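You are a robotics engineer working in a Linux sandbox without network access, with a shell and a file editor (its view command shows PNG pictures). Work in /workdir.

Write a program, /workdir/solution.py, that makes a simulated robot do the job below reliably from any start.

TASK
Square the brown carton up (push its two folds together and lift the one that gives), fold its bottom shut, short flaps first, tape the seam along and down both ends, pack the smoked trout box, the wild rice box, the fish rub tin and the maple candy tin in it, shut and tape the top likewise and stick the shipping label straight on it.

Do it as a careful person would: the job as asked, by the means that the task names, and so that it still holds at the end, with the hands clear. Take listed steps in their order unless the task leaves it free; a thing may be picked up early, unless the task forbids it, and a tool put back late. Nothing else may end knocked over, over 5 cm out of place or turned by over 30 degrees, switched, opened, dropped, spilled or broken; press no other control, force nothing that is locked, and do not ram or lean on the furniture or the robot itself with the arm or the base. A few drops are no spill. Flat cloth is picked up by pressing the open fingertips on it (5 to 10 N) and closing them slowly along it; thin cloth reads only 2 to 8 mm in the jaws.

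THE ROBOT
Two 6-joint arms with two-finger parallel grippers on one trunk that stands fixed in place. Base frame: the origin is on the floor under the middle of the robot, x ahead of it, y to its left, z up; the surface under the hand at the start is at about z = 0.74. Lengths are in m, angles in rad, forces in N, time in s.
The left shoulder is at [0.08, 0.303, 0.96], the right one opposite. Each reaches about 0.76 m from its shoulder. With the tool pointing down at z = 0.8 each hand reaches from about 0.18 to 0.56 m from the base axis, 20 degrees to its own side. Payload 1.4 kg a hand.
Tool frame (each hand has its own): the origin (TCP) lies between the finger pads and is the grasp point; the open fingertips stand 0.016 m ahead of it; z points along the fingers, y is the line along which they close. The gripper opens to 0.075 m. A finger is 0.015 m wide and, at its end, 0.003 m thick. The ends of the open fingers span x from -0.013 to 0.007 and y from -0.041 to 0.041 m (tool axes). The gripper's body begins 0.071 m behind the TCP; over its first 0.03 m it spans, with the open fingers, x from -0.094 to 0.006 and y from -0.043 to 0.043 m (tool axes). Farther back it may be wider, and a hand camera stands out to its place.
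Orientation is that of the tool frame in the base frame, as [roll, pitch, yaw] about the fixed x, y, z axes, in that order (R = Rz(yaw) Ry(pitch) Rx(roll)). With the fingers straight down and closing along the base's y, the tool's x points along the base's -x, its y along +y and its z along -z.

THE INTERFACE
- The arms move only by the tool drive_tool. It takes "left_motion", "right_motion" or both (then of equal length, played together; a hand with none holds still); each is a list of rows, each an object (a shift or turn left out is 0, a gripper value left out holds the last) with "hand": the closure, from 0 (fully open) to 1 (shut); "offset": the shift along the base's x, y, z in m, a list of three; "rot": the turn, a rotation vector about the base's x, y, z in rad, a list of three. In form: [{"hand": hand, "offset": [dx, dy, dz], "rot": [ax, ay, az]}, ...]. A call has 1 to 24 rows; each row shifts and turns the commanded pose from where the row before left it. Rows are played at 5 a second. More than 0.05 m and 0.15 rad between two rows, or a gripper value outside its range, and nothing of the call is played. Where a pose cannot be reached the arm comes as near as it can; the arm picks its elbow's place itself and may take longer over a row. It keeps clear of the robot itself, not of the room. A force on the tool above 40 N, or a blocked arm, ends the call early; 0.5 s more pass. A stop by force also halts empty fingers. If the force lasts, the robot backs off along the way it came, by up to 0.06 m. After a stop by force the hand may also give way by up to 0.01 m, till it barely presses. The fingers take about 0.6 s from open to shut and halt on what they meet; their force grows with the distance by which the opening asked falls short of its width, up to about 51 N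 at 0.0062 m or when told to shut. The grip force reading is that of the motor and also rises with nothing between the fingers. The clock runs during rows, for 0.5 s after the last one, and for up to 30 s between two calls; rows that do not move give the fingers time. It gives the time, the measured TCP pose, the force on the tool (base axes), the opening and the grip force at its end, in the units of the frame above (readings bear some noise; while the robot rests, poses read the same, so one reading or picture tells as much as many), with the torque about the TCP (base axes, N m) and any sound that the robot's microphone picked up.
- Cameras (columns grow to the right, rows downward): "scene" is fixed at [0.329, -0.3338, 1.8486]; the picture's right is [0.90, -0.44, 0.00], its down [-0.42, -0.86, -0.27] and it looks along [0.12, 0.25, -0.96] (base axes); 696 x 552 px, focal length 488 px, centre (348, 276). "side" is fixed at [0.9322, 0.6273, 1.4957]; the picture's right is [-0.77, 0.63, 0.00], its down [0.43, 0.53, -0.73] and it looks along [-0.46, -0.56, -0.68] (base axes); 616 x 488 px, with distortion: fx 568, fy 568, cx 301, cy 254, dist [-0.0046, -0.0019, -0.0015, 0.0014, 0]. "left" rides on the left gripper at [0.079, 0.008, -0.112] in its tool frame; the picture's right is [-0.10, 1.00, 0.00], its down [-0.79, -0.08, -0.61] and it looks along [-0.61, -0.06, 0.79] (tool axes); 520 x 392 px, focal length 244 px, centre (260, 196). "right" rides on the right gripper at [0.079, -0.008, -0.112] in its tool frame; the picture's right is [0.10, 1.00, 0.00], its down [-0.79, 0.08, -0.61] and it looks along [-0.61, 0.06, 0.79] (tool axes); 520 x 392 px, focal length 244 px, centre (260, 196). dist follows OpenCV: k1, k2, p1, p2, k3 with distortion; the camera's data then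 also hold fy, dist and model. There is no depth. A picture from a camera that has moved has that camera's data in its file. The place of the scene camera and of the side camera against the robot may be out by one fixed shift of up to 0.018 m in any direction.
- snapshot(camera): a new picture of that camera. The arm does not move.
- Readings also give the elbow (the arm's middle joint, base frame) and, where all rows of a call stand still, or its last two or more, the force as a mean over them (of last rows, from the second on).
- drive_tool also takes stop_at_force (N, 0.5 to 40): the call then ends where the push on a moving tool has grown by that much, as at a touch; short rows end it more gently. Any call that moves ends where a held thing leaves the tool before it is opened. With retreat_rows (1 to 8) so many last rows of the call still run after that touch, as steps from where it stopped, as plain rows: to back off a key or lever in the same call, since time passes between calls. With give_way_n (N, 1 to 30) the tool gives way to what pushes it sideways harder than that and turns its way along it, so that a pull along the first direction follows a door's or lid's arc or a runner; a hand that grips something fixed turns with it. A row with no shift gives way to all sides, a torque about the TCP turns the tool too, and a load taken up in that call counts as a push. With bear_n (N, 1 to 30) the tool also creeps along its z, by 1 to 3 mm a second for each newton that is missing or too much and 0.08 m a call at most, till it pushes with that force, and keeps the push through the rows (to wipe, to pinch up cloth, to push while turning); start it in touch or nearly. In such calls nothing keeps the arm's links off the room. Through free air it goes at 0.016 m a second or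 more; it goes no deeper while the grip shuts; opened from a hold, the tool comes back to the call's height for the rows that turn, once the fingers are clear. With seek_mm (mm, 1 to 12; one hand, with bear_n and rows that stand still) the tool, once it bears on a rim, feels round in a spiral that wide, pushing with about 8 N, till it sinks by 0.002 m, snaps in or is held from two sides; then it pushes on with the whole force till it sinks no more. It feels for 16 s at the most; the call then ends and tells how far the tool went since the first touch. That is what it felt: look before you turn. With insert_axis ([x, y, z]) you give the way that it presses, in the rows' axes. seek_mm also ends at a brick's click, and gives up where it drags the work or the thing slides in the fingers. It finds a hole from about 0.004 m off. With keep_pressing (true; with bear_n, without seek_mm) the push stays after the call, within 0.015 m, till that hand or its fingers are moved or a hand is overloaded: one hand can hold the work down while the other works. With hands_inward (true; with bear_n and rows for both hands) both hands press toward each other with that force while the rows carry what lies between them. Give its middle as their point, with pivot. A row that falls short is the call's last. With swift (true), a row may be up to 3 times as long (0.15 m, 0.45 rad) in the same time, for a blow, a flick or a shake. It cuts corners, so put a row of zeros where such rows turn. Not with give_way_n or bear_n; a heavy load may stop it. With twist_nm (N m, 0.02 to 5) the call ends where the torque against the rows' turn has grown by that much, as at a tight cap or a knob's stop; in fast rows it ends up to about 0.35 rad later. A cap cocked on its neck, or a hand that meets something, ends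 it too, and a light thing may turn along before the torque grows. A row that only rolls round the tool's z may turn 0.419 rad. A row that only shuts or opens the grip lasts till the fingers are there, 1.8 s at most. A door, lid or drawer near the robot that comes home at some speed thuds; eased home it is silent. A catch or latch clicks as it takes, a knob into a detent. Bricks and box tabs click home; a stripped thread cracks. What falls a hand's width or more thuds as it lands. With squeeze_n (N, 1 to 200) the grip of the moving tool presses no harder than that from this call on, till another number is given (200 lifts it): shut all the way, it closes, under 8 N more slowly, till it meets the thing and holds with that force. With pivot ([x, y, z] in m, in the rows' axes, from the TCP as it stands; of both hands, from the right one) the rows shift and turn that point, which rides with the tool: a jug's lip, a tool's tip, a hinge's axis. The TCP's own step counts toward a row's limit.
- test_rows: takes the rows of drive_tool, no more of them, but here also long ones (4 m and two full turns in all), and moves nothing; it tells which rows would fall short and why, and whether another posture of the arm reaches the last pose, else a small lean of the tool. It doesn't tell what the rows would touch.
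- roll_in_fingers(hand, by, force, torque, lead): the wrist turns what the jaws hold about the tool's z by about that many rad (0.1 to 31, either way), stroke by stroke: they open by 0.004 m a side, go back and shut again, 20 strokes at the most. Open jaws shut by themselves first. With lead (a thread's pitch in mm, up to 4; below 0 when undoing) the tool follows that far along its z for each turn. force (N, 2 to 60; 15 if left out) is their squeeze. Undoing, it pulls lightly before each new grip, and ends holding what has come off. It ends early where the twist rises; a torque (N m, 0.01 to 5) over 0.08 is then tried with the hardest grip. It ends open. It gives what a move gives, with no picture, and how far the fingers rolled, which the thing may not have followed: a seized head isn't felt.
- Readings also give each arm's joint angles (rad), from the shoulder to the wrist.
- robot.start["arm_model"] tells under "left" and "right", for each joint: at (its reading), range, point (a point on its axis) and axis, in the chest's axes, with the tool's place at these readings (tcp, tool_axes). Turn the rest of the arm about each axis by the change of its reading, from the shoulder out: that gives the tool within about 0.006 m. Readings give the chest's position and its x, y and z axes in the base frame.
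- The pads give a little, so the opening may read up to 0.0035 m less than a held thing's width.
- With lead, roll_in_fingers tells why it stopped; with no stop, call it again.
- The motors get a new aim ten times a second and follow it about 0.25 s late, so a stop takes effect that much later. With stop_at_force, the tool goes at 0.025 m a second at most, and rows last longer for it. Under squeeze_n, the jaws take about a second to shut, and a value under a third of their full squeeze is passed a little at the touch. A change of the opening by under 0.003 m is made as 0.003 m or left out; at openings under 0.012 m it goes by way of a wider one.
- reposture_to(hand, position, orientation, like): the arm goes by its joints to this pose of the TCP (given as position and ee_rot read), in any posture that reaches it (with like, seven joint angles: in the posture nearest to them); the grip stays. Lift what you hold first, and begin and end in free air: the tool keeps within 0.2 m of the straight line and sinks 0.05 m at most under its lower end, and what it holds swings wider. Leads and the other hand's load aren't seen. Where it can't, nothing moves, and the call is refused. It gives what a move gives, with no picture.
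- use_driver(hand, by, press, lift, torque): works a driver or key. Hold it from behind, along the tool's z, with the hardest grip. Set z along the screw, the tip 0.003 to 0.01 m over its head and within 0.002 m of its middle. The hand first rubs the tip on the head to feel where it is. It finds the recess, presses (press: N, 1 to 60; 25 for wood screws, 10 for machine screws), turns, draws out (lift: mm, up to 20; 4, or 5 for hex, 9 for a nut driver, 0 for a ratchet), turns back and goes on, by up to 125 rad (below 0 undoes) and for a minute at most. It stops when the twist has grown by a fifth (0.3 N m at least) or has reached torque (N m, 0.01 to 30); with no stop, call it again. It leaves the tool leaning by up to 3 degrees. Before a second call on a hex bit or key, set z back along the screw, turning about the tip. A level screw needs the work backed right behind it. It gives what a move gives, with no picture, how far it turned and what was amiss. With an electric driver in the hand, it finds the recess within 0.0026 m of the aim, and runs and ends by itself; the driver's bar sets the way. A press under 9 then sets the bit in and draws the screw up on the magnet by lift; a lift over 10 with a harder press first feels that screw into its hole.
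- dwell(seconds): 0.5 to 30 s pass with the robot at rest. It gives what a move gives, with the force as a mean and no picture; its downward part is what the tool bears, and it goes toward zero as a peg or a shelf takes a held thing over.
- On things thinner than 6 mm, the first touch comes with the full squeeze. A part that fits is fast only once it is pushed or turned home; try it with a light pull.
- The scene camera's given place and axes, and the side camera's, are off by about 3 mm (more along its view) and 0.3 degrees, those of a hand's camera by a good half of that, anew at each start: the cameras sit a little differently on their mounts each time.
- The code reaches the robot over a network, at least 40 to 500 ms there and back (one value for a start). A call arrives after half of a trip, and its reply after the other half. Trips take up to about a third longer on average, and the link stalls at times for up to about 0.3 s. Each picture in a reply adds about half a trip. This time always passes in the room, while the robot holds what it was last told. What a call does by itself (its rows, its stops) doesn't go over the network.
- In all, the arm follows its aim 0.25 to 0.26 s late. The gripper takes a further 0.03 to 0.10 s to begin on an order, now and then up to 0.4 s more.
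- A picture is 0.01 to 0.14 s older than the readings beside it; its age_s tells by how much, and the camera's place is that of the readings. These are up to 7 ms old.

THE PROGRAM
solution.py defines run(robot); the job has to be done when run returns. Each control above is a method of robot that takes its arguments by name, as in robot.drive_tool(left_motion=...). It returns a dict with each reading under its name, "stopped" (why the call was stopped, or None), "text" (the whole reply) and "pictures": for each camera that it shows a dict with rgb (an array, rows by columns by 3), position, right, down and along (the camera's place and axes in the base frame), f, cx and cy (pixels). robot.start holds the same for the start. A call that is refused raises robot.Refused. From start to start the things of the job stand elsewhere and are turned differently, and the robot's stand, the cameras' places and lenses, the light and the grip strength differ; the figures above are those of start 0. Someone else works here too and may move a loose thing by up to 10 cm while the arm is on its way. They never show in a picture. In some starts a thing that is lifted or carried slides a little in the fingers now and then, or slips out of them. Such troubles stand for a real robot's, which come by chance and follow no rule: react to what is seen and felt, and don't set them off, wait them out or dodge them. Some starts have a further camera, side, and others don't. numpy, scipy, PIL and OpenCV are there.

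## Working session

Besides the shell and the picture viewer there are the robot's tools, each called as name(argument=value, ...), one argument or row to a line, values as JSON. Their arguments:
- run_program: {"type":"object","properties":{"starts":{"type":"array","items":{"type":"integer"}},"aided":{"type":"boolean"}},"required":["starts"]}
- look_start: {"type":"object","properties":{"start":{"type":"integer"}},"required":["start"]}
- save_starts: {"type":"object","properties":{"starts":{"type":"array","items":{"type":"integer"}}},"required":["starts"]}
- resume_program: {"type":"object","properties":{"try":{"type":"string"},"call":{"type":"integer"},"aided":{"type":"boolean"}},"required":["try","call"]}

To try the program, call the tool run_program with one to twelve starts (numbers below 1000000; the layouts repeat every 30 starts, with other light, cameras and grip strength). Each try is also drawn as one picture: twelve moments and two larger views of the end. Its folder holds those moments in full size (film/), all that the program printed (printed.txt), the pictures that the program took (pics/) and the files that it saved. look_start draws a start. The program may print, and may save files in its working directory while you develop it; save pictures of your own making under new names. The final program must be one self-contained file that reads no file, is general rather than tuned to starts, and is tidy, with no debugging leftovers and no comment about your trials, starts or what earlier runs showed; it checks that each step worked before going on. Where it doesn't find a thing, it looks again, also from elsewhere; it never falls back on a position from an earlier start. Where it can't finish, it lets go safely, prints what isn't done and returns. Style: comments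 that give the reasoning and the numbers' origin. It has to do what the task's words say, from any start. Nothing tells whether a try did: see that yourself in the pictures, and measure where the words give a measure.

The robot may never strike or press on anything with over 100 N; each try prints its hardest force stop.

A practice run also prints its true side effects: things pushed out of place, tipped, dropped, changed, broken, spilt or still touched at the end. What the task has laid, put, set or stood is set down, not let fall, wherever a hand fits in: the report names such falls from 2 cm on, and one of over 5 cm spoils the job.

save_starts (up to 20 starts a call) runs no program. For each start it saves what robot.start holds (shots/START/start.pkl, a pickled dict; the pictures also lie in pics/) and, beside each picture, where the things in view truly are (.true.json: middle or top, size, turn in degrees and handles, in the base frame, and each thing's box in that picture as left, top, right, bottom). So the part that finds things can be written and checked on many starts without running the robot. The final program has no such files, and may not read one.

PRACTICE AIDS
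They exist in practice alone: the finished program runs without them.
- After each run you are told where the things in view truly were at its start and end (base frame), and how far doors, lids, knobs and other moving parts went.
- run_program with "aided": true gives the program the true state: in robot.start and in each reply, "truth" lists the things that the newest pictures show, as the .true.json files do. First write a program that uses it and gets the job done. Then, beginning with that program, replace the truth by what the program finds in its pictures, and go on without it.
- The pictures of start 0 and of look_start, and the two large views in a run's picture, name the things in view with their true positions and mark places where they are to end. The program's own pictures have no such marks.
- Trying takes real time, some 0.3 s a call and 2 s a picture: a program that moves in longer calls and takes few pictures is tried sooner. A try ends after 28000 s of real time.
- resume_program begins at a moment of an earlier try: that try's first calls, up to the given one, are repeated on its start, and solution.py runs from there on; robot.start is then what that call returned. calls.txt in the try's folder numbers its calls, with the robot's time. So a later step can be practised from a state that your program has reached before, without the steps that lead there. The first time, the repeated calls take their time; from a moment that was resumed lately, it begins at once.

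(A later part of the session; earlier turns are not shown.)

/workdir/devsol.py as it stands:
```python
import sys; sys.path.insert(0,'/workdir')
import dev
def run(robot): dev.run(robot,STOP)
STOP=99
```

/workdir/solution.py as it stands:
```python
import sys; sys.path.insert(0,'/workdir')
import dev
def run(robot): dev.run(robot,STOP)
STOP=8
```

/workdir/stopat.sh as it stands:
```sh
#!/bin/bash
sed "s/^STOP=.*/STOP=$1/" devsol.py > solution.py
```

```bash
cd /workdir && ./lg 109_49 346 385 | cut -c1-130 | grep -v "spot_good .*\(wild\|fish\|maple\)"
```

```text
346 is_packed:2159 L[-2,-1,-3 r1 w75.0] 
347 = spot_good 356,519 h77.6 smoke T 360,520,800 y78 t90
347 = is_packed False 
348 = spot_good 356,519 h77.2 smoke T 360,520,800 y78 t90
349 lay_flat:1360 L[-1,-2,-2 r1 w75.0] 
350 = posture_of (0.12 357,517 h77.6) T 360,520,800 y78 t90
351 lay_flat:1376 L[-2,0,-1 r1] 
353 lay_flat:1378 L[-1,-1,-4 r1] 
354 lay_flat:1379 L[-4,-2,-4 r1] 
355 lay_flat:1356 L[-2,-1,-3 r1] 
356 = spot_good 278,535 h-12.0 smoke T 286,536,754 y168 t0
357 lay_flat:1360 L[-1,-2,-2 r1 w75.0] 
358 = posture_of (0.028 282,533 h168.0) T 286,536,754 y168 t0
359 look_at_goods:1321 L[-3,-3,-3 r1 w75.0] | 286,536,754 y168 t0 | 359,424,758 y171 t0 | 307,342,759 y-88 t0 | 502,335,759 y-58 t
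360 = spot_good 280,535 h-12.0 smoke T 286,536,754 y168 t0
361 = fit_carton (397,19 h1.1 (1.41 -3.12 0.469 0.312 -2.5) 0.944) T 
363 take_good:1332 L[-2,-1,-2 r1 w75.0] 
366 = share still_there 0.064
366 = still_there True 
367 reach:428 L[-1,-1,-1 r0 w75.0] 
368 take_good:1336 L[0,0,-1 r0 w51.5] | 286,535,754 y168 t0 | 359,424,758 y171 t0 | 307,342,759 y-88 t0 | 502,335,759 y-58 t0 
369 take_good:1340 L[-3,-3,-3 r1 w51.5] | 267,536,858 y168 t1 | 359,424,758 y171 t0 | 307,342,759 y-88 t0 | 502,335,759 y-58 t0 
370 put_inside:2138 L[-5,1,-4 r1 w51.5] c 400,18,792 h0.8 t90 w92 | 397,21,962 y-179 t1 | 359,424,758 y171 t0 | 307,342,759 y-88 t
371 = share still_there 0.004
371 = still_there True 
373 put_inside:2149 L[0,-1,-2 r1 w51.5] c 400,18,792 h0.8 t90 w92 | 396,17,840 y-179 t18 | 359,424,758 y171 t0 | 307,342,759 y-88 
376 put_inside:2151 L[0,-1,0 r1 w51.5] c 400,18,792 h0.8 t90 w92 | 399,19,777 y-179 t17 | 359,424,758 y171 t0 | 307,342,759 y-88 t
377 put_inside:2152 L[-1,-1,0 r1 w51.5] c 400,18,792 h0.8 t90 w92 | 398,19,776 y-179 t17 | 359,424,758 y171 t0 | 307,342,759 y-88 
378 put_inside:2152 L[-1,-1,0 r1 w65.5] c 400,18,792 h0.8 t90 w92 | 393,18,758 y-179 t0 | 359,424,758 y171 t0 | 307,342,759 y-88 t
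379 put_inside:2153 L[-1,0,-3 r1 w65.5] 
380 is_packed:2159 L[-2,-1,-3 r1 w65.5] 
381 = spot_good None smoke T 393,18,758 y-179 t0
381 = is_packed True 
383 = fit_carton (397,19 h1.3 (1.41 -3.12 0.156 0.156 -3) 0.875) T 
384 take_good:1332 L[-1,-3,-2 r1 w74.5] | 393,18,758 y-179 t0 | 359,424,758 y171 t0 | 307,342,759 y-88 t0 | 502,335,759 y-58 t0 
```

```bash
cd /workdir && ./mk && cp sol.py old/sol110.py && ./stopat.sh 99
```

```text
(no output)
```

run_program(
  starts=[60,61,76,70,72,74,75,78,82,83,85,89],
  aided=true,
)

```text
start 60: the program ran to its end; ended at 1277 s after 608 calls; force stops 0; side effects: none; picture: runs/110_start60/film.png
truly, at the start (base frame, m): brown carton middle [0.485, 0.089, 0.742], turned -100.0 degrees; smoked trout box middle [0.32, 0.256, 0.754], turned 103.0 degrees; brown carton inside top [0.441, 0.097, 0.823], turned -100.0 degrees; wild rice box middle [0.381, 0.427, 0.758], turned 137.0 degrees; fish rub tin middle [0.491, 0.428, 0.759], turned 173.0 degrees; maple candy tin middle [0.535, 0.305, 0.759], turned -6.0 degrees; shipping label middle [0.385, -0.496, 0.815], turned -65.0 degrees; brown carton back bottom flap middle [0.366, -0.052, 0.751], turned to 0.0 degrees (shut 90.0, open 0.0); brown carton right bottom flap middle [0.365, -0.083, 0.745], turned to -0.0 degrees (shut 90.0, open 0.0); brown carton front bottom flap middle [0.395, 0.105, 0.742], turned to 0.0 degrees (shut 90.0, open 0.0); brown carton back wall middle [0.456, -0.068, 0.751], turned to 178.0 degrees (shut 90.0, open 0.0); brown carton left bottom flap middle [0.404, 0.134, 0.748], turned to 0.0 degrees (shut 90.0, open 0.0); brown carton right wall middle [0.451, -0.098, 0.745], turned to 2.0 degrees (shut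 90.0, open 0.0); brown carton left wall middle [0.49, 0.119, 0.748], turned to 2.0 degrees (shut 90.0, open 0.0); brown carton back top flap middle [0.546, -0.084, 0.751], turned to 0.0 degrees (shut 90.0, open 0.0); brown carton right top flap middle [0.537, -0.113, 0.745], turned to -0.0 degrees (shut 90.0, open 0.0)
truly, at the end (base frame, m): brown carton middle [0.531, -0.046, 0.792], turned -85.0 degrees; smoked trout box middle [0.44, -0.053, 0.757], turned 3.0 degrees; brown carton inside top [0.45, -0.054, 0.748], turned -85.0 degrees; wild rice box middle [0.439, -0.046, 0.789], turned 7.0 degrees; fish rub tin middle [0.405, 0.011, 0.767], turned 88.0 degrees; maple candy tin middle [0.482, 0.028, 0.767], turned -60.0 degrees; shipping label middle [0.421, -0.051, 0.845], turned 5.0 degrees; label feeder middle [0.409, -0.485, 0.777], turned -65.0 degrees
truly, parts that move: brown carton back bottom flap turns from 90 (shut) to 0 (open) degrees: 0 at the start, -19.6 to 90.4 on the way, 90 at the end; brown carton right bottom flap turns from 90 (shut) to 0 (open) degrees: -0 at the start, -0.6 to 155.5 on the way, 90.9 at the end; brown carton front bottom flap turns from 90 (shut) to 0 (open) degrees: 0 at the start, -1.5 to 90.3 on the way, 90 at the end; brown carton back wall turns from 90 (shut) to 0 (open) degrees: 178 at the start, 45 to 178 on the way, 88.2 at the end; brown carton left bottom flap turns from 90 (shut) to 0 (open) degrees: 0 at the start, -5.3 to 127.2 on the way, 89.7 at the end; brown carton right wall turns from 90 (shut) to 0 (open) degrees: 2 at the start, 2 to 135 on the way, 91.8 at the end; brown carton left wall turns from 90 (shut) to 0 (open) degrees: 2 at the start, 2 to 135 on the way, 91.8 at the end; brown carton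 back top flap turns from 90 (shut) to 0 (open) degrees: 0 at the start, -2.2 to 90.3 on the way, 90.3 at the end
608 ok

start 61: the program ran to its end; ended at 138 s after 60 calls; force stops 2, the hardest at 40 N; side effects: post gun is still touched; picture: runs/110_start61/film.png
truly, at the start (base frame, m): smoked trout box middle [0.35, 0.322, 0.754], turned -91.0 degrees; brown carton inside top [0.462, 0.02, 0.823], turned -125.0 degrees; wild rice box middle [0.446, 0.196, 0.758], turned 177.0 degrees; fish rub tin middle [0.564, 0.247, 0.759], turned -124.0 degrees; maple candy tin middle [0.447, 0.302, 0.759], turned -160.0 degrees; shipping label middle [0.434, -0.541, 0.815], turned -64.0 degrees; brown carton back bottom flap middle [0.333, -0.084, 0.751], turned to 0.0 degrees (shut 90.0, open 0.0); brown carton right bottom flap middle [0.318, -0.111, 0.745], turned to -0.0 degrees (shut 90.0, open 0.0); brown carton left bottom flap middle [0.445, 0.069, 0.748], turned to 0.0 degrees (shut 90.0, open 0.0); brown carton back wall middle [0.407, -0.137, 0.751], turned to 178.0 degrees (shut 90.0, open 0.0); brown carton right wall middle [0.39, -0.161, 0.745], turned to 2.0 degrees (shut 90.0, open 0.0); brown carton front bottom flap middle [0.424, 0.047, 0.742], turned to 0.0 degrees (shut 90.0, open 0.0); brown carton right top flap middle [0.462, -0.211, 0.745], turned to -0.0 degrees (shut 90.0, open 0.0); brown carton left wall middle [0.516, 0.019, 0.748], turned to 2.0 degrees (shut 90.0, open 0.0); brown carton back top flap middle [0.482, -0.189, 0.751], turned to 0.0 degrees (shut 90.0, open 0.0); brown carton front top flap middle [0.574, -0.058, 0.742], turned to 0.0 degrees (shut 90.0, open 0.0)
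truly, at the end (base frame, m): smoked trout box middle [0.35, 0.322, 0.754], turned -91.0 degrees; brown carton inside top [0.462, 0.02, 0.823], turned -125.0 degrees; wild rice box middle [0.446, 0.196, 0.758], turned 177.0 degrees; fish rub tin middle [0.564, 0.247, 0.759], turned -124.0 degrees; maple candy tin middle [0.447, 0.302, 0.759], turned -160.0 degrees; shipping label middle [0.434, -0.541, 0.815], turned -63.0 degrees; blue tape gun middle [0.328, -0.375, 0.769], turned -65.0 degrees; brown carton right wall middle [0.39, -0.161, 0.745], turned to 2.0 degrees (shut 90.0, open 0.0); brown carton right top flap middle [0.462, -0.211, 0.745], turned to -0.0 degrees (shut 90.0, open 0.0); brown carton right bottom flap middle [0.318, -0.111, 0.745], turned to -0.0 degrees (shut 90.0, open 0.0); brown carton back wall middle [0.407, -0.137, 0.751], turned to 178.0 degrees (shut 90.0, open 0.0); brown carton back top flap middle [0.482, -0.189, 0.751], turned to 0.0 degrees (shut 90.0, open 0.0); brown carton back bottom flap middle [0.333, -0.084, 0.751], turned to 0.0 degrees (shut 90.0, open 0.0); label feeder middle [0.457, -0.529, 0.777], turned -63.0 degrees; brown carton front top flap middle [0.574, -0.058, 0.742], turned to 0.0 degrees (shut 90.0, open 0.0); brown carton front bottom flap middle [0.424, 0.047, 0.742], turned to 0.0 degrees (shut 90.0, open 0.0)
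truly, parts that move: brown carton back bottom flap turns from 90 (shut) to 0 (open) degrees: 0 at the start, 0 to 0 on the way, 0 at the end; brown carton right bottom flap turns from 90 (shut) to 0 (open) degrees: -0 at the start, -0 to -0 on the way, -0 at the end; brown carton left bottom flap turns from 90 (shut) to 0 (open) degrees: 0 at the start, 0 to 0 on the way, 0 at the end; brown carton back wall turns from 90 (shut) to 0 (open) degrees: 178 at the start, 178 to 178 on the way, 178 at the end; brown carton right wall turns from 90 (shut) to 0 (open) degrees: 2 at the start, 2 to 2 on the way, 2 at the end; brown carton front bottom flap turns from 90 (shut) to 0 (open) degrees: 0 at the start, 0 to 0 on the way, 0 at the end; brown carton right top flap turns from 90 (shut) to 0 (open) degrees: -0 at the start, -0 to -0 on the way, -0 at the end; brown carton left wall turns from 90 (shut) to 0 (open) degrees: 2 at the start, 2 to 2 on the way, 2 at the end
58 FAILED an arm stopped (stopped in row 2 (right hand): the force on the tool passed its limit at 40 N (the readings are from after the stop); the commanded pose is now the measured one) @lay_gun_ready:

start 76: the program ran to its end; ended at 1037 s after 571 calls; force stops 0; side effects: none; picture: runs/110_start76/film.png
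truly, at the start (base frame, m): brown carton middle [0.38, 0.1, 0.742], turned -90.0 degrees; smoked trout box middle [0.27, 0.33, 0.754], turned -87.0 degrees; brown carton inside top [0.335, 0.1, 0.823], turned -90.0 degrees; wild rice box middle [0.368, 0.288, 0.758], turned 86.0 degrees; fish rub tin middle [0.447, 0.401, 0.759], turned 83.0 degrees; maple candy tin middle [0.357, 0.432, 0.759], turned 81.0 degrees; shipping label middle [0.385, -0.43, 0.815], turned -90.0 degrees; brown carton back bottom flap middle [0.289, -0.06, 0.751], turned to 0.0 degrees (shut 90.0, open 0.0); brown carton back wall middle [0.38, -0.06, 0.751], turned to 178.0 degrees (shut 90.0, open 0.0); brown carton front bottom flap middle [0.289, 0.1, 0.742], turned to 0.0 degrees (shut 90.0, open 0.0); brown carton left bottom flap middle [0.293, 0.13, 0.748], turned to 0.0 degrees (shut 90.0, open 0.0); brown carton left wall middle [0.38, 0.13, 0.748], turned to 2.0 degrees (shut 90.0, open 0.0); brown carton back top flap middle [0.471, -0.06, 0.751], turned to 0.0 degrees (shut 90.0, open 0.0); brown carton right top flap middle [0.467, -0.09, 0.745], turned to -0.0 degrees (shut 90.0, open 0.0); brown carton front top flap middle [0.471, 0.1, 0.742], turned to 0.0 degrees (shut 90.0, open 0.0); brown carton left top flap middle [0.467, 0.13, 0.748], turned to 0.0 degrees (shut 90.0, open 0.0)
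truly, at the end (base frame, m): brown carton middle [0.486, 0.013, 0.792], turned -89.0 degrees; smoked trout box middle [0.396, 0.013, 0.758], turned -180.0 degrees; brown carton inside top [0.404, 0.012, 0.748], turned -89.0 degrees; wild rice box middle [0.271, 0.411, 0.758], turned -30.0 degrees; fish rub tin middle [0.447, 0.401, 0.759], turned 83.0 degrees; maple candy tin middle [0.357, 0.432, 0.759], turned 81.0 degrees; shipping label middle [0.385, -0.43, 0.815], turned -90.0 degrees; blue tape gun middle [0.26, -0.484, 0.769], turned -95.0 degrees; brown carton left top flap middle [0.402, 0.127, 0.88], turned to 0.3 degrees (shut 90.0, open 0.0); label feeder middle [0.411, -0.43, 0.777], turned -90.0 degrees; brown carton left wall middle [0.402, 0.127, 0.792], turned to 92.2 degrees (shut 90.0, open 0.0); brown carton back top flap middle [0.323, 0.017, 0.884], turned to 0.9 degrees (shut 90.0, open 0.0); brown carton left bottom flap middle [0.401, 0.086, 0.746], turned to 89.9 degrees (shut 90.0, open 0.0); brown carton back wall middle [0.322, 0.017, 0.792], turned to 87.8 degrees (shut 90.0, open 0.0)
truly, parts that move: brown carton back bottom flap turns from 90 (shut) to 0 (open) degrees: 0 at the start, -19.4 to 90.4 on the way, 90 at the end; brown carton back wall turns from 90 (shut) to 0 (open) degrees: 178 at the start, 45 to 178 on the way, 87.8 at the end; brown carton front bottom flap turns from 90 (shut) to 0 (open) degrees: 0 at the start, -1.2 to 90.3 on the way, 90.2 at the end; brown carton left bottom flap turns from 90 (shut) to 0 (open) degrees: 0 at the start, -5.5 to 130.2 on the way, 89.9 at the end; brown carton left wall turns from 90 (shut) to 0 (open) degrees: 2 at the start, 2 to 135 on the way, 92.2 at the end; brown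 carton back top flap turns from 90 (shut) to 0 (open) degrees: 0 at the start, -0.3 to 1.9 on the way, 0.9 at the end; brown carton right top flap turns from 90 (shut) to 0 (open) degrees: -0 at the start, -0 to 1 on the way, 1 at the end; brown carton front top flap turns from 90 (shut) to 0 (open) degrees: 0 at the start, -0.1 to 2.4 on the way, -0.1 at the end
569 FAILED the goods could not be set aside @pack:2171 set_goods_aside:1403

start 70: the program ran to its end; ended at 1368 s after 632 calls; force stops 0; side effects: none; picture: runs/110_start70/film.png
truly, at the start (base frame, m): brown carton middle [0.398, 0.083, 0.742], turned -86.0 degrees; smoked trout box middle [0.381, 0.377, 0.754], turned 40.0 degrees; brown carton inside top [0.354, 0.08, 0.823], turned -86.0 degrees; wild rice box middle [0.443, 0.261, 0.758], turned -160.0 degrees; fish rub tin middle [0.597, 0.423, 0.759], turned 168.0 degrees; maple candy tin middle [0.632, 0.306, 0.759], turned 35.0 degrees; shipping label middle [0.397, -0.43, 0.815], turned -128.0 degrees; brown carton back bottom flap middle [0.317, -0.082, 0.751], turned to 0.0 degrees (shut 90.0, open 0.0); brown carton back wall middle [0.409, -0.076, 0.751], turned to 178.0 degrees (shut 90.0, open 0.0); brown carton front bottom flap middle [0.307, 0.077, 0.742], turned to 0.0 degrees (shut 90.0, open 0.0); brown carton left bottom flap middle [0.309, 0.108, 0.748], turned to 0.0 degrees (shut 90.0, open 0.0); brown carton left wall middle [0.396, 0.113, 0.748], turned to 2.0 degrees (shut 90.0, open 0.0); brown carton back top flap middle [0.5, -0.07, 0.751], turned to 0.0 degrees (shut 90.0, open 0.0); brown carton right top flap middle [0.498, -0.101, 0.745], turned to -0.0 degrees (shut 90.0, open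 0.0); brown carton front top flap middle [0.489, 0.089, 0.742], turned to 0.0 degrees (shut 90.0, open 0.0); brown carton left top flap middle [0.484, 0.119, 0.748], turned to 0.0 degrees (shut 90.0, open 0.0)
truly, at the end (base frame, m): brown carton middle [0.53, 0.018, 0.792], turned -86.0 degrees; smoked trout box middle [0.444, 0.014, 0.757], turned 5.0 degrees; brown carton inside top [0.449, 0.012, 0.748], turned -86.0 degrees; wild rice box middle [0.446, 0.016, 0.789], turned -176.0 degrees; fish rub tin middle [0.402, 0.078, 0.767], turned 84.0 degrees; maple candy tin middle [0.483, 0.09, 0.767], turned -50.0 degrees; shipping label middle [0.414, 0.014, 0.845], turned 3.0 degrees; label feeder middle [0.418, -0.445, 0.777], turned -128.0 degrees
truly, parts that move: brown carton back bottom flap turns from 90 (shut) to 0 (open) degrees: 0 at the start, -19.3 to 90.4 on the way, 90 at the end; brown carton back wall turns from 90 (shut) to 0 (open) degrees: 178 at the start, 45 to 178 on the way, 88.2 at the end; brown carton front bottom flap turns from 90 (shut) to 0 (open) degrees: 0 at the start, 0 to 90.3 on the way, 90 at the end; brown carton left bottom flap turns from 90 (shut) to 0 (open) degrees: 0 at the start, -5.1 to 127.7 on the way, 89.7 at the end; brown carton left wall turns from 90 (shut) to 0 (open) degrees: 2 at the start, 2 to 135 on the way, 91.8 at the end; brown carton back top flap turns from 90 (shut) to 0 (open) degrees: 0 at the start, -2.6 to 90.3 on the way, 90.3 at the end; brown carton right top flap turns from 90 (shut) to 0 (open) degrees: -0 at the start, -0 to 157.2 on the way, 95.6 at the end; brown carton front top flap turns from 90 (shut) to 0 (open) degrees: 0 at the start, -1.4 to 90.4 on the way, 90.2 at the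 end
632 ok

start 72: the program ran to its end; ended at 1168 s after 537 calls; force stops 0; side effects: none; picture: runs/110_start72/film.png
truly, at the start (base frame, m): brown carton middle [0.43, 0.05, 0.742], turned -90.0 degrees; smoked trout box middle [0.292, 0.349, 0.754], turned 48.0 degrees; brown carton inside top [0.385, 0.05, 0.823], turned -90.0 degrees; wild rice box middle [0.604, 0.256, 0.758], turned -47.0 degrees; fish rub tin middle [0.402, 0.338, 0.759], turned 66.0 degrees; maple candy tin middle [0.419, 0.21, 0.759], turned -169.0 degrees; shipping label middle [0.435, -0.48, 0.815], turned -90.0 degrees; brown carton back bottom flap middle [0.339, -0.11, 0.751], turned to 0.0 degrees (shut 90.0, open 0.0); brown carton front bottom flap middle [0.339, 0.05, 0.742], turned to 0.0 degrees (shut 90.0, open 0.0); brown carton left bottom flap middle [0.343, 0.08, 0.748], turned to 0.0 degrees (shut 90.0, open 0.0); brown carton back wall middle [0.43, -0.11, 0.751], turned to 178.0 degrees (shut 90.0, open 0.0); brown carton left wall middle [0.43, 0.08, 0.748], turned to 2.0 degrees (shut 90.0, open 0.0); brown carton back top flap middle [0.521, -0.11, 0.751], turned to 0.0 degrees (shut 90.0, open 0.0); brown carton right top flap middle [0.517, -0.14, 0.745], turned to -0.0 degrees (shut 90.0, open 0.0); brown carton left top flap middle [0.517, 0.08, 0.748], turned to 0.0 degrees (shut 90.0, open 0.0); brown carton front top flap middle [0.521, 0.05, 0.742], turned to 0.0 degrees (shut 90.0, open 0.0)
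truly, at the end (base frame, m): brown carton middle [0.375, -0.13, 0.871], turned -92.0 degrees; smoked trout box middle [0.4, 0.441, 0.754], turned 0.0 degrees; brown carton inside top [0.456, -0.132, 0.916], turned -92.0 degrees; wild rice box middle [0.528, 0.348, 0.758], turned 0.0 degrees; fish rub tin middle [0.402, 0.338, 0.759], turned 66.0 degrees; maple candy tin middle [0.302, 0.36, 0.759], turned -169.0 degrees; shipping label middle [0.435, -0.481, 0.815], turned -90.0 degrees; brown carton right bottom flap middle [0.453, -0.2, 0.915], turned to 94.7 degrees (shut 90.0, open 0.0); brown carton right wall middle [0.454, -0.241, 0.871], turned to 92.3 degrees (shut 90.0, open 0.0); brown carton front bottom flap middle [0.415, -0.131, 0.922], turned to 90.2 degrees (shut 90.0, open 0.0); brown carton back bottom flap middle [0.498, -0.127, 0.922], turned to 90.3 degrees (shut 90.0, open 0.0); blue tape gun middle [0.472, -0.383, 0.827], turned 91.0 degrees; brown carton right top flap middle [0.453, -0.239, 0.784], turned to 2.0 degrees (shut 90.0, open 0.0); brown carton back wall middle [0.538, -0.128, 0.871], turned to 87.7 degrees (shut 90.0, open 0.0); brown carton left bottom flap middle [0.46, -0.058, 0.918], turned to 90.0 degrees (shut 90.0, open 0.0); brown carton front top flap middle [0.373, -0.13, 0.78], turned to -1.7 degrees (shut 90.0, open 0.0)
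truly, parts that move: brown carton back bottom flap turns from 90 (shut) to 0 (open) degrees: 0 at the start, -19.5 to 90.6 on the way, 90.3 at the end; brown carton front bottom flap turns from 90 (shut) to 0 (open) degrees: 0 at the start, -1.1 to 90.3 on the way, 90.2 at the end; brown carton left bottom flap turns from 90 (shut) to 0 (open) degrees: 0 at the start, -5.3 to 125.8 on the way, 90 at the end; brown carton back wall turns from 90 (shut) to 0 (open) degrees: 178 at the start, 45 to 178 on the way, 87.7 at the end; brown carton left wall turns from 90 (shut) to 0 (open) degrees: 2 at the start, 2 to 135 on the way, 92.3 at the end; brown carton back top flap turns from 90 (shut) to 0 (open) degrees: 0 at the start, -2 to 7.2 on the way, 1.3 at the end; brown carton right top flap turns from 90 (shut) to 0 (open) degrees: -0 at the start, -0 to 2 on the way, 2 at the end; brown carton left top flap turns from 90 (shut) to 0 (open) degrees: 0 at the start, 0 to 0 on the way, 0 at the end
The strip is cut short, because an arm stopped (its goal is out of reach).
The strip is cut short, because the tape gun slipped.
535 FAILED the tape does not stick @tape_bottom:2068 tape_seam:2060

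start 74: the program ran to its end; ended at 1043 s after 559 calls; force stops 0; side effects: none; picture: runs/110_start74/film.png
truly, at the start (base frame, m): brown carton middle [0.477, 0.002, 0.742], turned -85.0 degrees; smoked trout box middle [0.508, 0.178, 0.754], turned -6.0 degrees; brown carton inside top [0.433, -0.002, 0.823], turned -85.0 degrees; wild rice box middle [0.527, 0.309, 0.758], turned -112.0 degrees; fish rub tin middle [0.711, 0.177, 0.759], turned -95.0 degrees; maple candy tin middle [0.694, 0.022, 0.759], turned 142.0 degrees; shipping label middle [0.649, -0.559, 0.815], turned -86.0 degrees; brown carton front bottom flap middle [0.386, -0.006, 0.742], turned to 0.0 degrees (shut 90.0, open 0.0); brown carton back bottom flap middle [0.401, -0.165, 0.751], turned to 0.0 degrees (shut 90.0, open 0.0); brown carton left bottom flap middle [0.387, 0.024, 0.748], turned to 0.0 degrees (shut 90.0, open 0.0); brown carton right bottom flap middle [0.408, -0.195, 0.745], turned to -0.0 degrees (shut 90.0, open 0.0); brown carton back wall middle [0.492, -0.157, 0.751], turned to 178.0 degrees (shut 90.0, open 0.0); brown carton left wall middle [0.474, 0.032, 0.748], turned to 2.0 degrees (shut 90.0, open 0.0); brown carton right wall middle [0.495, -0.187, 0.745], turned to 2.0 degrees (shut 90.0, open 0.0); brown carton left top flap middle [0.561, 0.041, 0.748], turned to 0.0 degrees (shut 90.0, open 0.0); brown carton front top flap middle [0.568, 0.011, 0.742], turned to 0.0 degrees (shut 90.0, open 0.0)
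truly, at the end (base frame, m): brown carton middle [0.529, -0.106, 0.792], turned -86.0 degrees; wild rice box middle [0.438, -0.106, 0.789], turned -175.0 degrees; maple candy tin middle [0.487, -0.032, 0.767], turned 96.0 degrees; shipping label middle [0.649, -0.559, 0.815], turned -86.0 degrees
truly, parts that move: brown carton front bottom flap turns from 90 (shut) to 0 (open) degrees: 0 at the start, -1.1 to 90.3 on the way, 90 at the end; brown carton back bottom flap turns from 90 (shut) to 0 (open) degrees: 0 at the start, -18.8 to 90.6 on the way, 90 at the end; brown carton left bottom flap turns from 90 (shut) to 0 (open) degrees: 0 at the start, -5.5 to 129.2 on the way, 89.7 at the end; brown carton right bottom flap turns from 90 (shut) to 0 (open) degrees: -0 at the start, -0.1 to 156.3 on the way, 91.4 at the end; brown carton back wall turns from 90 (shut) to 0 (open) degrees: 178 at the start, 45 to 178 on the way, 88.2 at the end; brown carton left wall turns from 90 (shut) to 0 (open) degrees: 2 at the start, 2 to 135 on the way, 91.8 at the end; brown carton right wall turns from 90 (shut) to 0 (open) degrees: 2 at the start, 2 to 135 on the way, 91.8 at the end; brown carton left top flap turns from 90 (shut) to 0 (open) degrees: 0 at the start, -5.5 to 123.2 on the way, 88.7 at the end
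557 FAILED the tape gun is nowhere to be seen @tape_top:2076 tape_seam:2054 use_gun:2012 lay_tape:1962 fetch_gun:1905 take_gun:1247 find:990

start 75: the program ran to its end; ended at 1356 s after 617 calls; force stops 0; side effects: none; picture: runs/110_start75/film.png
truly, at the start (base frame, m): brown carton middle [0.519, 0.168, 0.742], turned -77.0 degrees; smoked trout box middle [0.298, 0.294, 0.754], turned 163.0 degrees; brown carton inside top [0.476, 0.157, 0.823], turned -77.0 degrees; wild rice box middle [0.45, 0.396, 0.758], turned -53.0 degrees; fish rub tin middle [0.434, 0.513, 0.759], turned -20.0 degrees; maple candy tin middle [0.578, 0.346, 0.759], turned 176.0 degrees; shipping label middle [0.572, -0.449, 0.815], turned -114.0 degrees; brown carton back bottom flap middle [0.468, -0.009, 0.751], turned to 0.0 degrees (shut 90.0, open 0.0); brown carton right bottom flap middle [0.478, -0.037, 0.745], turned to -0.0 degrees (shut 90.0, open 0.0); brown carton left bottom flap middle [0.427, 0.177, 0.748], turned to 0.0 degrees (shut 90.0, open 0.0); brown carton front bottom flap middle [0.431, 0.146, 0.742], turned to 0.0 degrees (shut 90.0, open 0.0); brown carton left wall middle [0.512, 0.197, 0.748], turned to 2.0 degrees (shut 90.0, open 0.0); brown carton back wall middle [0.557, 0.012, 0.751], turned to 178.0 degrees (shut 90.0, open 0.0); brown carton right wall middle [0.564, -0.017, 0.745], turned to 2.0 degrees (shut 90.0, open 0.0); blue tape gun middle [0.474, -0.266, 0.769], turned 10.0 degrees; brown carton left top flap middle [0.598, 0.217, 0.748], turned to 0.0 degrees (shut 90.0, open 0.0)
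truly, at the end (base frame, m): brown carton middle [0.525, -0.009, 0.792], turned -85.0 degrees; smoked trout box middle [0.436, -0.019, 0.757], turned -176.0 degrees; brown carton inside top [0.444, -0.017, 0.748], turned -85.0 degrees; wild rice box middle [0.437, -0.014, 0.789], turned -175.0 degrees; fish rub tin middle [0.398, 0.046, 0.767], turned -102.0 degrees; maple candy tin middle [0.476, 0.057, 0.767], turned -178.0 degrees; shipping label middle [0.413, -0.014, 0.845], turned 4.0 degrees
truly, parts that move: brown carton back bottom flap turns from 90 (shut) to 0 (open) degrees: 0 at the start, -20.3 to 90.5 on the way, 90 at the end; brown carton right bottom flap turns from 90 (shut) to 0 (open) degrees: -0 at the start, -0 to 155.9 on the way, 90.9 at the end; brown carton left bottom flap turns from 90 (shut) to 0 (open) degrees: 0 at the start, -5.7 to 131.3 on the way, 89.7 at the end; brown carton front bottom flap turns from 90 (shut) to 0 (open) degrees: 0 at the start, -0.6 to 90.3 on the way, 90 at the end; brown carton left wall turns from 90 (shut) to 0 (open) degrees: 2 at the start, 2 to 135 on the way, 91.8 at the end; brown carton back wall turns from 90 (shut) to 0 (open) degrees: 178 at the start, 45 to 178 on the way, 88.2 at the end; brown carton right wall turns from 90 (shut) to 0 (open) degrees: 2 at the start, 2 to 135 on the way, 91.8 at the end; brown carton left top flap turns from 90 (shut) to 0 (open) degrees: 0 at the start, -5.1 to 123.6 on the way, 89.9 at the end
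617 ok

start 78: the program ran to its end; ended at 1175 s after 637 calls; force stops 0; side effects: none; picture: runs/110_start78/film.png
truly, at the start (base frame, m): brown carton middle [0.497, -0.032, 0.742], turned -91.0 degrees; smoked trout box middle [0.296, 0.139, 0.754], turned -22.0 degrees; brown carton inside top [0.452, -0.031, 0.823], turned -91.0 degrees; wild rice box middle [0.43, 0.147, 0.758], turned -95.0 degrees; fish rub tin middle [0.504, 0.274, 0.759], turned -51.0 degrees; maple candy tin middle [0.534, 0.186, 0.759], turned -112.0 degrees; shipping label middle [0.367, -0.617, 0.815], turned -50.0 degrees; brown carton back bottom flap middle [0.402, -0.19, 0.751], turned to 0.0 degrees (shut 90.0, open 0.0); brown carton front bottom flap middle [0.405, -0.03, 0.742], turned to 0.0 degrees (shut 90.0, open 0.0); brown carton left bottom flap middle [0.41, 0.0, 0.748], turned to 0.0 degrees (shut 90.0, open 0.0); brown carton right bottom flap middle [0.405, -0.22, 0.745], turned to -0.0 degrees (shut 90.0, open 0.0); brown carton back wall middle [0.493, -0.192, 0.751], turned to 178.0 degrees (shut 90.0, open 0.0); brown carton left wall middle [0.497, -0.002, 0.748], turned to 2.0 degrees (shut 90.0, open 0.0); brown carton right wall middle [0.492, -0.222, 0.745], turned to 2.0 degrees (shut 90.0, open 0.0); brown carton back top flap middle [0.584, -0.194, 0.751], turned to 0.0 degrees (shut 90.0, open 0.0); blue tape gun middle [0.452, -0.397, 0.769], turned 9.0 degrees
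truly, at the end (base frame, m): brown carton middle [0.532, -0.106, 0.792], turned -86.0 degrees; smoked trout box middle [0.44, -0.114, 0.757], turned 3.0 degrees; brown carton inside top [0.45, -0.112, 0.748], turned -86.0 degrees; wild rice box middle [0.445, -0.111, 0.789], turned -176.0 degrees; fish rub tin middle [0.406, -0.051, 0.767], turned -138.0 degrees; maple candy tin middle [0.482, -0.045, 0.767], turned 164.0 degrees; shipping label middle [0.416, -0.113, 0.845], turned 5.0 degrees; label feeder middle [0.387, -0.6, 0.777], turned -50.0 degrees; blue tape gun middle [0.449, -0.395, 0.769], turned 9.0 degrees
truly, parts that move: brown carton back bottom flap turns from 90 (shut) to 0 (open) degrees: 0 at the start, -17.7 to 90.4 on the way, 90 at the end; brown carton front bottom flap turns from 90 (shut) to 0 (open) degrees: 0 at the start, -0.7 to 90.3 on the way, 90 at the end; brown carton left bottom flap turns from 90 (shut) to 0 (open) degrees: 0 at the start, -5.5 to 128.9 on the way, 89.7 at the end; brown carton right bottom flap turns from 90 (shut) to 0 (open) degrees: -0 at the start, -0.1 to 156.4 on the way, 91.4 at the end; brown carton back wall turns from 90 (shut) to 0 (open) degrees: 178 at the start, 45 to 178 on the way, 88.2 at the end; brown carton left wall turns from 90 (shut) to 0 (open) degrees: 2 at the start, 2 to 135 on the way, 91.8 at the end; brown carton right wall turns from 90 (shut) to 0 (open) degrees: 2 at the start, 2 to 135 on the way, 91.8 at the end; brown carton back top flap turns from 90 (shut) to 0 (open) degrees: 0 at the start, -1.5 to 90.3 on the way, 90.3 at the end
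637 ok

start 82: the program ran to its end; ended at 1219 s after 634 calls; force stops 0; side effects: none; picture: runs/110_start82/film.png
truly, at the start (base frame, m): brown carton middle [0.485, 0.127, 0.742], turned -174.0 degrees; smoked trout box middle [0.249, 0.428, 0.754], turned -83.0 degrees; brown carton inside top [0.481, 0.171, 0.823], turned -174.0 degrees; wild rice box middle [0.355, 0.496, 0.758], turned 67.0 degrees; fish rub tin middle [0.476, 0.517, 0.759], turned -122.0 degrees; maple candy tin middle [0.531, 0.379, 0.759], turned -150.0 degrees; shipping label middle [0.385, -0.38, 0.815], turned -90.0 degrees; brown carton back top flap middle [0.336, 0.02, 0.751], turned to 0.0 degrees (shut 90.0, open 0.0); brown carton right top flap middle [0.305, 0.021, 0.745], turned to -0.0 degrees (shut 90.0, open 0.0); brown carton right wall middle [0.296, 0.107, 0.745], turned to 2.0 degrees (shut 90.0, open 0.0); brown carton back wall middle [0.326, 0.111, 0.751], turned to 178.0 degrees (shut 90.0, open 0.0); brown carton back bottom flap middle [0.317, 0.201, 0.751], turned to 0.0 degrees (shut 90.0, open 0.0); brown carton right bottom flap middle [0.287, 0.194, 0.745], turned to -0.0 degrees (shut 90.0, open 0.0); brown carton front bottom flap middle [0.476, 0.218, 0.742], turned to 0.0 degrees (shut 90.0, open 0.0); blue tape gun middle [0.379, -0.22, 0.769], turned 0.0 degrees; brown carton front top flap middle [0.495, 0.036, 0.742], turned to 0.0 degrees (shut 90.0, open 0.0)
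truly, at the end (base frame, m): brown carton middle [0.524, 0.029, 0.792], turned -85.0 degrees; smoked trout box middle [0.434, 0.025, 0.757], turned -177.0 degrees; brown carton inside top [0.442, 0.022, 0.748], turned -85.0 degrees; wild rice box middle [0.434, 0.028, 0.789], turned 5.0 degrees; fish rub tin middle [0.398, 0.088, 0.767], turned 150.0 degrees; maple candy tin middle [0.473, 0.101, 0.767], turned 125.0 degrees; shipping label middle [0.404, 0.025, 0.845], turned 5.0 degrees; label feeder middle [0.411, -0.38, 0.777], turned -90.0 degrees
truly, parts that move: brown carton back top flap turns from 90 (shut) to 0 (open) degrees: 0 at the start, -2 to 90.3 on the way, 90.1 at the end; brown carton right top flap turns from 90 (shut) to 0 (open) degrees: -0 at the start, -0.1 to 156.7 on the way, 95.3 at the end; brown carton right wall turns from 90 (shut) to 0 (open) degrees: 2 at the start, 2 to 92.2 on the way, 91.9 at the end; brown carton back wall turns from 90 (shut) to 0 (open) degrees: 178 at the start, 45 to 178 on the way, 88.1 at the end; brown carton back bottom flap turns from 90 (shut) to 0 (open) degrees: 0 at the start, -19.8 to 90.4 on the way, 90 at the end; brown carton right bottom flap turns from 90 (shut) to 0 (open) degrees: -0 at the start, -0 to 155.9 on the way, 91.2 at the end; brown carton front bottom flap turns from 90 (shut) to 0 (open) degrees: 0 at the start, -1.4 to 90.3 on the way, 90 at the end; brown carton front top flap turns from 90 (shut) to 0 (open) degrees: 0 at the start, -2.1 to 90.4 on the way, 90.1 at the end
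634 ok

start 83: the program ran to its end; ended at 1146 s after 625 calls; force stops 0; side effects: none; picture: runs/110_start83/film.png
truly, at the start (base frame, m): brown carton middle [0.488, 0.127, 0.742], turned -82.0 degrees; smoked trout box middle [0.528, 0.463, 0.754], turned 90.0 degrees; brown carton inside top [0.444, 0.121, 0.823], turned -82.0 degrees; wild rice box middle [0.359, 0.311, 0.758], turned -111.0 degrees; fish rub tin middle [0.363, 0.444, 0.759], turned 51.0 degrees; maple candy tin middle [0.599, 0.327, 0.759], turned -26.0 degrees; shipping label middle [0.354, -0.459, 0.815], turned -85.0 degrees; brown carton back bottom flap middle [0.42, -0.044, 0.751], turned to 0.0 degrees (shut 90.0, open 0.0); brown carton right bottom flap middle [0.428, -0.073, 0.745], turned to -0.0 degrees (shut 90.0, open 0.0); brown carton front bottom flap middle [0.398, 0.114, 0.742], turned to 0.0 degrees (shut 90.0, open 0.0); brown carton left bottom flap middle [0.397, 0.145, 0.748], turned to 0.0 degrees (shut 90.0, open 0.0); brown carton back wall middle [0.511, -0.031, 0.751], turned to 178.0 degrees (shut 90.0, open 0.0); brown carton right wall middle [0.515, -0.061, 0.745], turned to 2.0 degrees (shut 90.0, open 0.0); brown carton left wall middle [0.484, 0.157, 0.748], turned to 2.0 degrees (shut 90.0, open 0.0); blue tape gun middle [0.422, -0.255, 0.769], turned -23.0 degrees; brown carton back top flap middle [0.601, -0.018, 0.751], turned to 0.0 degrees (shut 90.0, open 0.0)
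truly, at the end (base frame, m): brown carton middle [0.525, -0.025, 0.792], turned -87.0 degrees; smoked trout box middle [0.434, -0.026, 0.757], turned 3.0 degrees; brown carton inside top [0.444, -0.03, 0.748], turned -87.0 degrees; wild rice box middle [0.438, -0.024, 0.789], turned -177.0 degrees; fish rub tin middle [0.404, 0.038, 0.767], turned -34.0 degrees; maple candy tin middle [0.485, 0.045, 0.767], turned -113.0 degrees; shipping label middle [0.405, -0.037, 0.845], turned 3.0 degrees; label feeder middle [0.38, -0.457, 0.777], turned -85.0 degrees
truly, parts that move: brown carton back bottom flap turns from 90 (shut) to 0 (open) degrees: 0 at the start, -19.6 to 90.7 on the way, 90 at the end; brown carton right bottom flap turns from 90 (shut) to 0 (open) degrees: -0 at the start, -0 to 153.2 on the way, 89.7 at the end; brown carton front bottom flap turns from 90 (shut) to 0 (open) degrees: 0 at the start, -0.5 to 90.4 on the way, 90 at the end; brown carton left bottom flap turns from 90 (shut) to 0 (open) degrees: 0 at the start, -6.3 to 139.7 on the way, 89.7 at the end; brown carton back wall turns from 90 (shut) to 0 (open) degrees: 178 at the start, 45 to 178 on the way, 88.2 at the end; brown carton right wall turns from 90 (shut) to 0 (open) degrees: 2 at the start, 2 to 135 on the way, 91.8 at the end; brown carton left wall turns from 90 (shut) to 0 (open) degrees: 2 at the start, 2 to 135 on the way, 91.8 at the end; brown carton back top flap turns from 90 (shut) to 0 (open) degrees: 0 at the start, -3.2 to 90.3 on the way, 90.3 at the end
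625 ok

start 85: the program ran to its end; ended at 1118 s after 618 calls; force stops 0; side effects: none; picture: runs/110_start85/film.png
truly, at the start (base frame, m): brown carton middle [0.43, 0.041, 0.742], turned -98.0 degrees; smoked trout box middle [0.357, 0.304, 0.754], turned -152.0 degrees; brown carton inside top [0.386, 0.047, 0.823], turned -98.0 degrees; wild rice box middle [0.361, 0.205, 0.758], turned 172.0 degrees; fish rub tin middle [0.504, 0.354, 0.759], turned 32.0 degrees; maple candy tin middle [0.616, 0.141, 0.759], turned 36.0 degrees; shipping label middle [0.417, -0.528, 0.815], turned -64.0 degrees; brown carton left bottom flap middle [0.348, 0.083, 0.748], turned to 0.0 degrees (shut 90.0, open 0.0); brown carton back bottom flap middle [0.318, -0.105, 0.751], turned to 0.0 degrees (shut 90.0, open 0.0); brown carton front bottom flap middle [0.34, 0.053, 0.742], turned to 0.0 degrees (shut 90.0, open 0.0); brown carton left wall middle [0.434, 0.071, 0.748], turned to 2.0 degrees (shut 90.0, open 0.0); brown carton right bottom flap middle [0.318, -0.135, 0.745], turned to -0.0 degrees (shut 90.0, open 0.0); brown carton back wall middle [0.409, -0.117, 0.751], turned to 178.0 degrees (shut 90.0, open 0.0); brown carton right wall middle [0.405, -0.147, 0.745], turned to 2.0 degrees (shut 90.0, open 0.0); brown carton left top flap middle [0.521, 0.059, 0.748], turned to 0.0 degrees (shut 90.0, open 0.0); brown carton front top flap middle [0.521, 0.029, 0.742], turned to 0.0 degrees (shut 90.0, open 0.0)
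truly, at the end (base frame, m): brown carton middle [0.535, -0.082, 0.792], turned -87.0 degrees; smoked trout box middle [0.444, -0.088, 0.757], turned -177.0 degrees; brown carton inside top [0.454, -0.086, 0.748], turned -87.0 degrees; wild rice box middle [0.448, -0.086, 0.789], turned -177.0 degrees; fish rub tin middle [0.412, -0.025, 0.767], turned -55.0 degrees; maple candy tin middle [0.491, -0.025, 0.767], turned -51.0 degrees; shipping label middle [0.416, -0.083, 0.845], turned 4.0 degrees; label feeder middle [0.441, -0.517, 0.777], turned -64.0 degrees; blue tape gun middle [0.405, -0.325, 0.769], turned -1.0 degrees
truly, parts that move: brown carton left bottom flap turns from 90 (shut) to 0 (open) degrees: 0 at the start, -5.9 to 132.2 on the way, 89.7 at the end; brown carton back bottom flap turns from 90 (shut) to 0 (open) degrees: 0 at the start, -19 to 90.5 on the way, 90 at the end; brown carton front bottom flap turns from 90 (shut) to 0 (open) degrees: 0 at the start, 0 to 90.3 on the way, 90 at the end; brown carton left wall turns from 90 (shut) to 0 (open) degrees: 2 at the start, 2 to 135 on the way, 91.7 at the end; brown carton right bottom flap turns from 90 (shut) to 0 (open) degrees: -0 at the start, -0 to 155.8 on the way, 91 at the end; brown carton back wall turns from 90 (shut) to 0 (open) degrees: 178 at the start, 45 to 178 on the way, 88.3 at the end; brown carton right wall turns from 90 (shut) to 0 (open) degrees: 2 at the start, 2 to 135 on the way, 91.7 at the end; brown carton left top flap turns from 90 (shut) to 0 (open) degrees: 0 at the start, -5.2 to 126.9 on the way, 90 at the end
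618 ok

start 89: the program ran to its end; ended at 405 s after 206 calls; force stops 1, the hardest at 40 N; side effects: none; picture: runs/110_start89/film.png
truly, at the start (base frame, m): brown carton middle [0.53, 0.15, 0.742], turned -90.0 degrees; smoked trout box middle [0.404, 0.457, 0.754], turned 76.0 degrees; brown carton inside top [0.485, 0.15, 0.823], turned -90.0 degrees; wild rice box middle [0.522, 0.451, 0.758], turned -52.0 degrees; fish rub tin middle [0.429, 0.322, 0.759], turned -78.0 degrees; maple candy tin middle [0.651, 0.448, 0.759], turned -158.0 degrees; shipping label middle [0.535, -0.38, 0.815], turned -90.0 degrees; brown carton back bottom flap middle [0.439, -0.01, 0.751], turned to 0.0 degrees (shut 90.0, open 0.0); brown carton right bottom flap middle [0.443, -0.04, 0.745], turned to -0.0 degrees (shut 90.0, open 0.0); brown carton front bottom flap middle [0.439, 0.15, 0.742], turned to 0.0 degrees (shut 90.0, open 0.0); brown carton back wall middle [0.53, -0.01, 0.751], turned to 178.0 degrees (shut 90.0, open 0.0); brown carton left bottom flap middle [0.443, 0.18, 0.748], turned to 0.0 degrees (shut 90.0, open 0.0); brown carton left wall middle [0.53, 0.18, 0.748], turned to 2.0 degrees (shut 90.0, open 0.0); blue tape gun middle [0.529, -0.22, 0.769], turned 0.0 degrees; brown carton back top flap middle [0.621, -0.01, 0.751], turned to 0.0 degrees (shut 90.0, open 0.0); brown carton front top flap middle [0.621, 0.15, 0.742], turned to 0.0 degrees (shut 90.0, open 0.0)
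truly, at the end (base frame, m): brown carton middle [0.463, -0.023, 0.742], turned 149.0 degrees; smoked trout box middle [0.404, 0.457, 0.754], turned 76.0 degrees; wild rice box middle [0.522, 0.451, 0.758], turned -52.0 degrees; fish rub tin middle [0.429, 0.322, 0.759], turned -78.0 degrees; maple candy tin middle [0.449, 0.583, 0.759], turned -158.0 degrees; shipping label middle [0.535, -0.38, 0.815], turned -90.0 degrees; brown carton back top flap middle [0.409, -0.095, 0.893], turned to 16.8 degrees (shut 90.0, open 0.0); brown carton right top flap middle [0.319, -0.038, 0.823], turned to 1.1 degrees (shut 90.0, open 0.0); brown carton back bottom flap middle [0.501, 0.058, 0.891], turned to 20.5 degrees (shut 90.0, open 0.0); brown carton back wall middle [0.455, -0.018, 0.905], turned to 93.6 degrees (shut 90.0, open 0.0); brown carton left bottom flap middle [0.6, -0.003, 0.824], turned to 0.1 degrees (shut 90.0, open 0.0); brown carton right wall middle [0.363, 0.037, 0.823], turned to 86.4 degrees (shut 90.0, open 0.0); brown carton front top flap middle [0.417, -0.101, 0.742], turned to 0.6 degrees (shut 90.0, open 0.0); brown carton left top flap middle [0.51, -0.153, 0.824], turned to 0.0 degrees (shut 90.0, open 0.0); brown carton front bottom flap middle [0.51, 0.055, 0.742], turned to 0.9 degrees (shut 90.0, open 0.0); brown carton right bottom flap middle [0.407, 0.112, 0.823], turned to -1.2 degrees (shut 90.0, open 0.0)
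truly, parts that move: brown carton back bottom flap turns from 90 (shut) to 0 (open) degrees: 0 at the start, 0 to 43.4 on the way, 20.5 at the end; brown carton right bottom flap turns from 90 (shut) to 0 (open) degrees: -0 at the start, -3 to -0 on the way, -1.2 at the end; brown carton front bottom flap turns from 90 (shut) to 0 (open) degrees: 0 at the start, -2.7 to 5.1 on the way, 0.9 at the end; brown carton back wall turns from 90 (shut) to 0 (open) degrees: 178 at the start, 45 to 178 on the way, 93.6 at the end; brown carton left bottom flap turns from 90 (shut) to 0 (open) degrees: 0 at the start, 0 to 0.1 on the way, 0.1 at the end; brown carton left wall turns from 90 (shut) to 0 (open) degrees: 2 at the start, 2 to 135 on the way, 86.4 at the end; brown carton back top flap turns from 90 (shut) to 0 (open) degrees: 0 at the start, 0 to 45.4 on the way, 16.8 at the end; brown carton front top flap turns from 90 (shut) to 0 (open) degrees: 0 at the start, 0 to 5.1 on the way, 0.6 at the end
204 FAILED the flat carton could not be slid into place @square_up:1534 place_flat:1454
```

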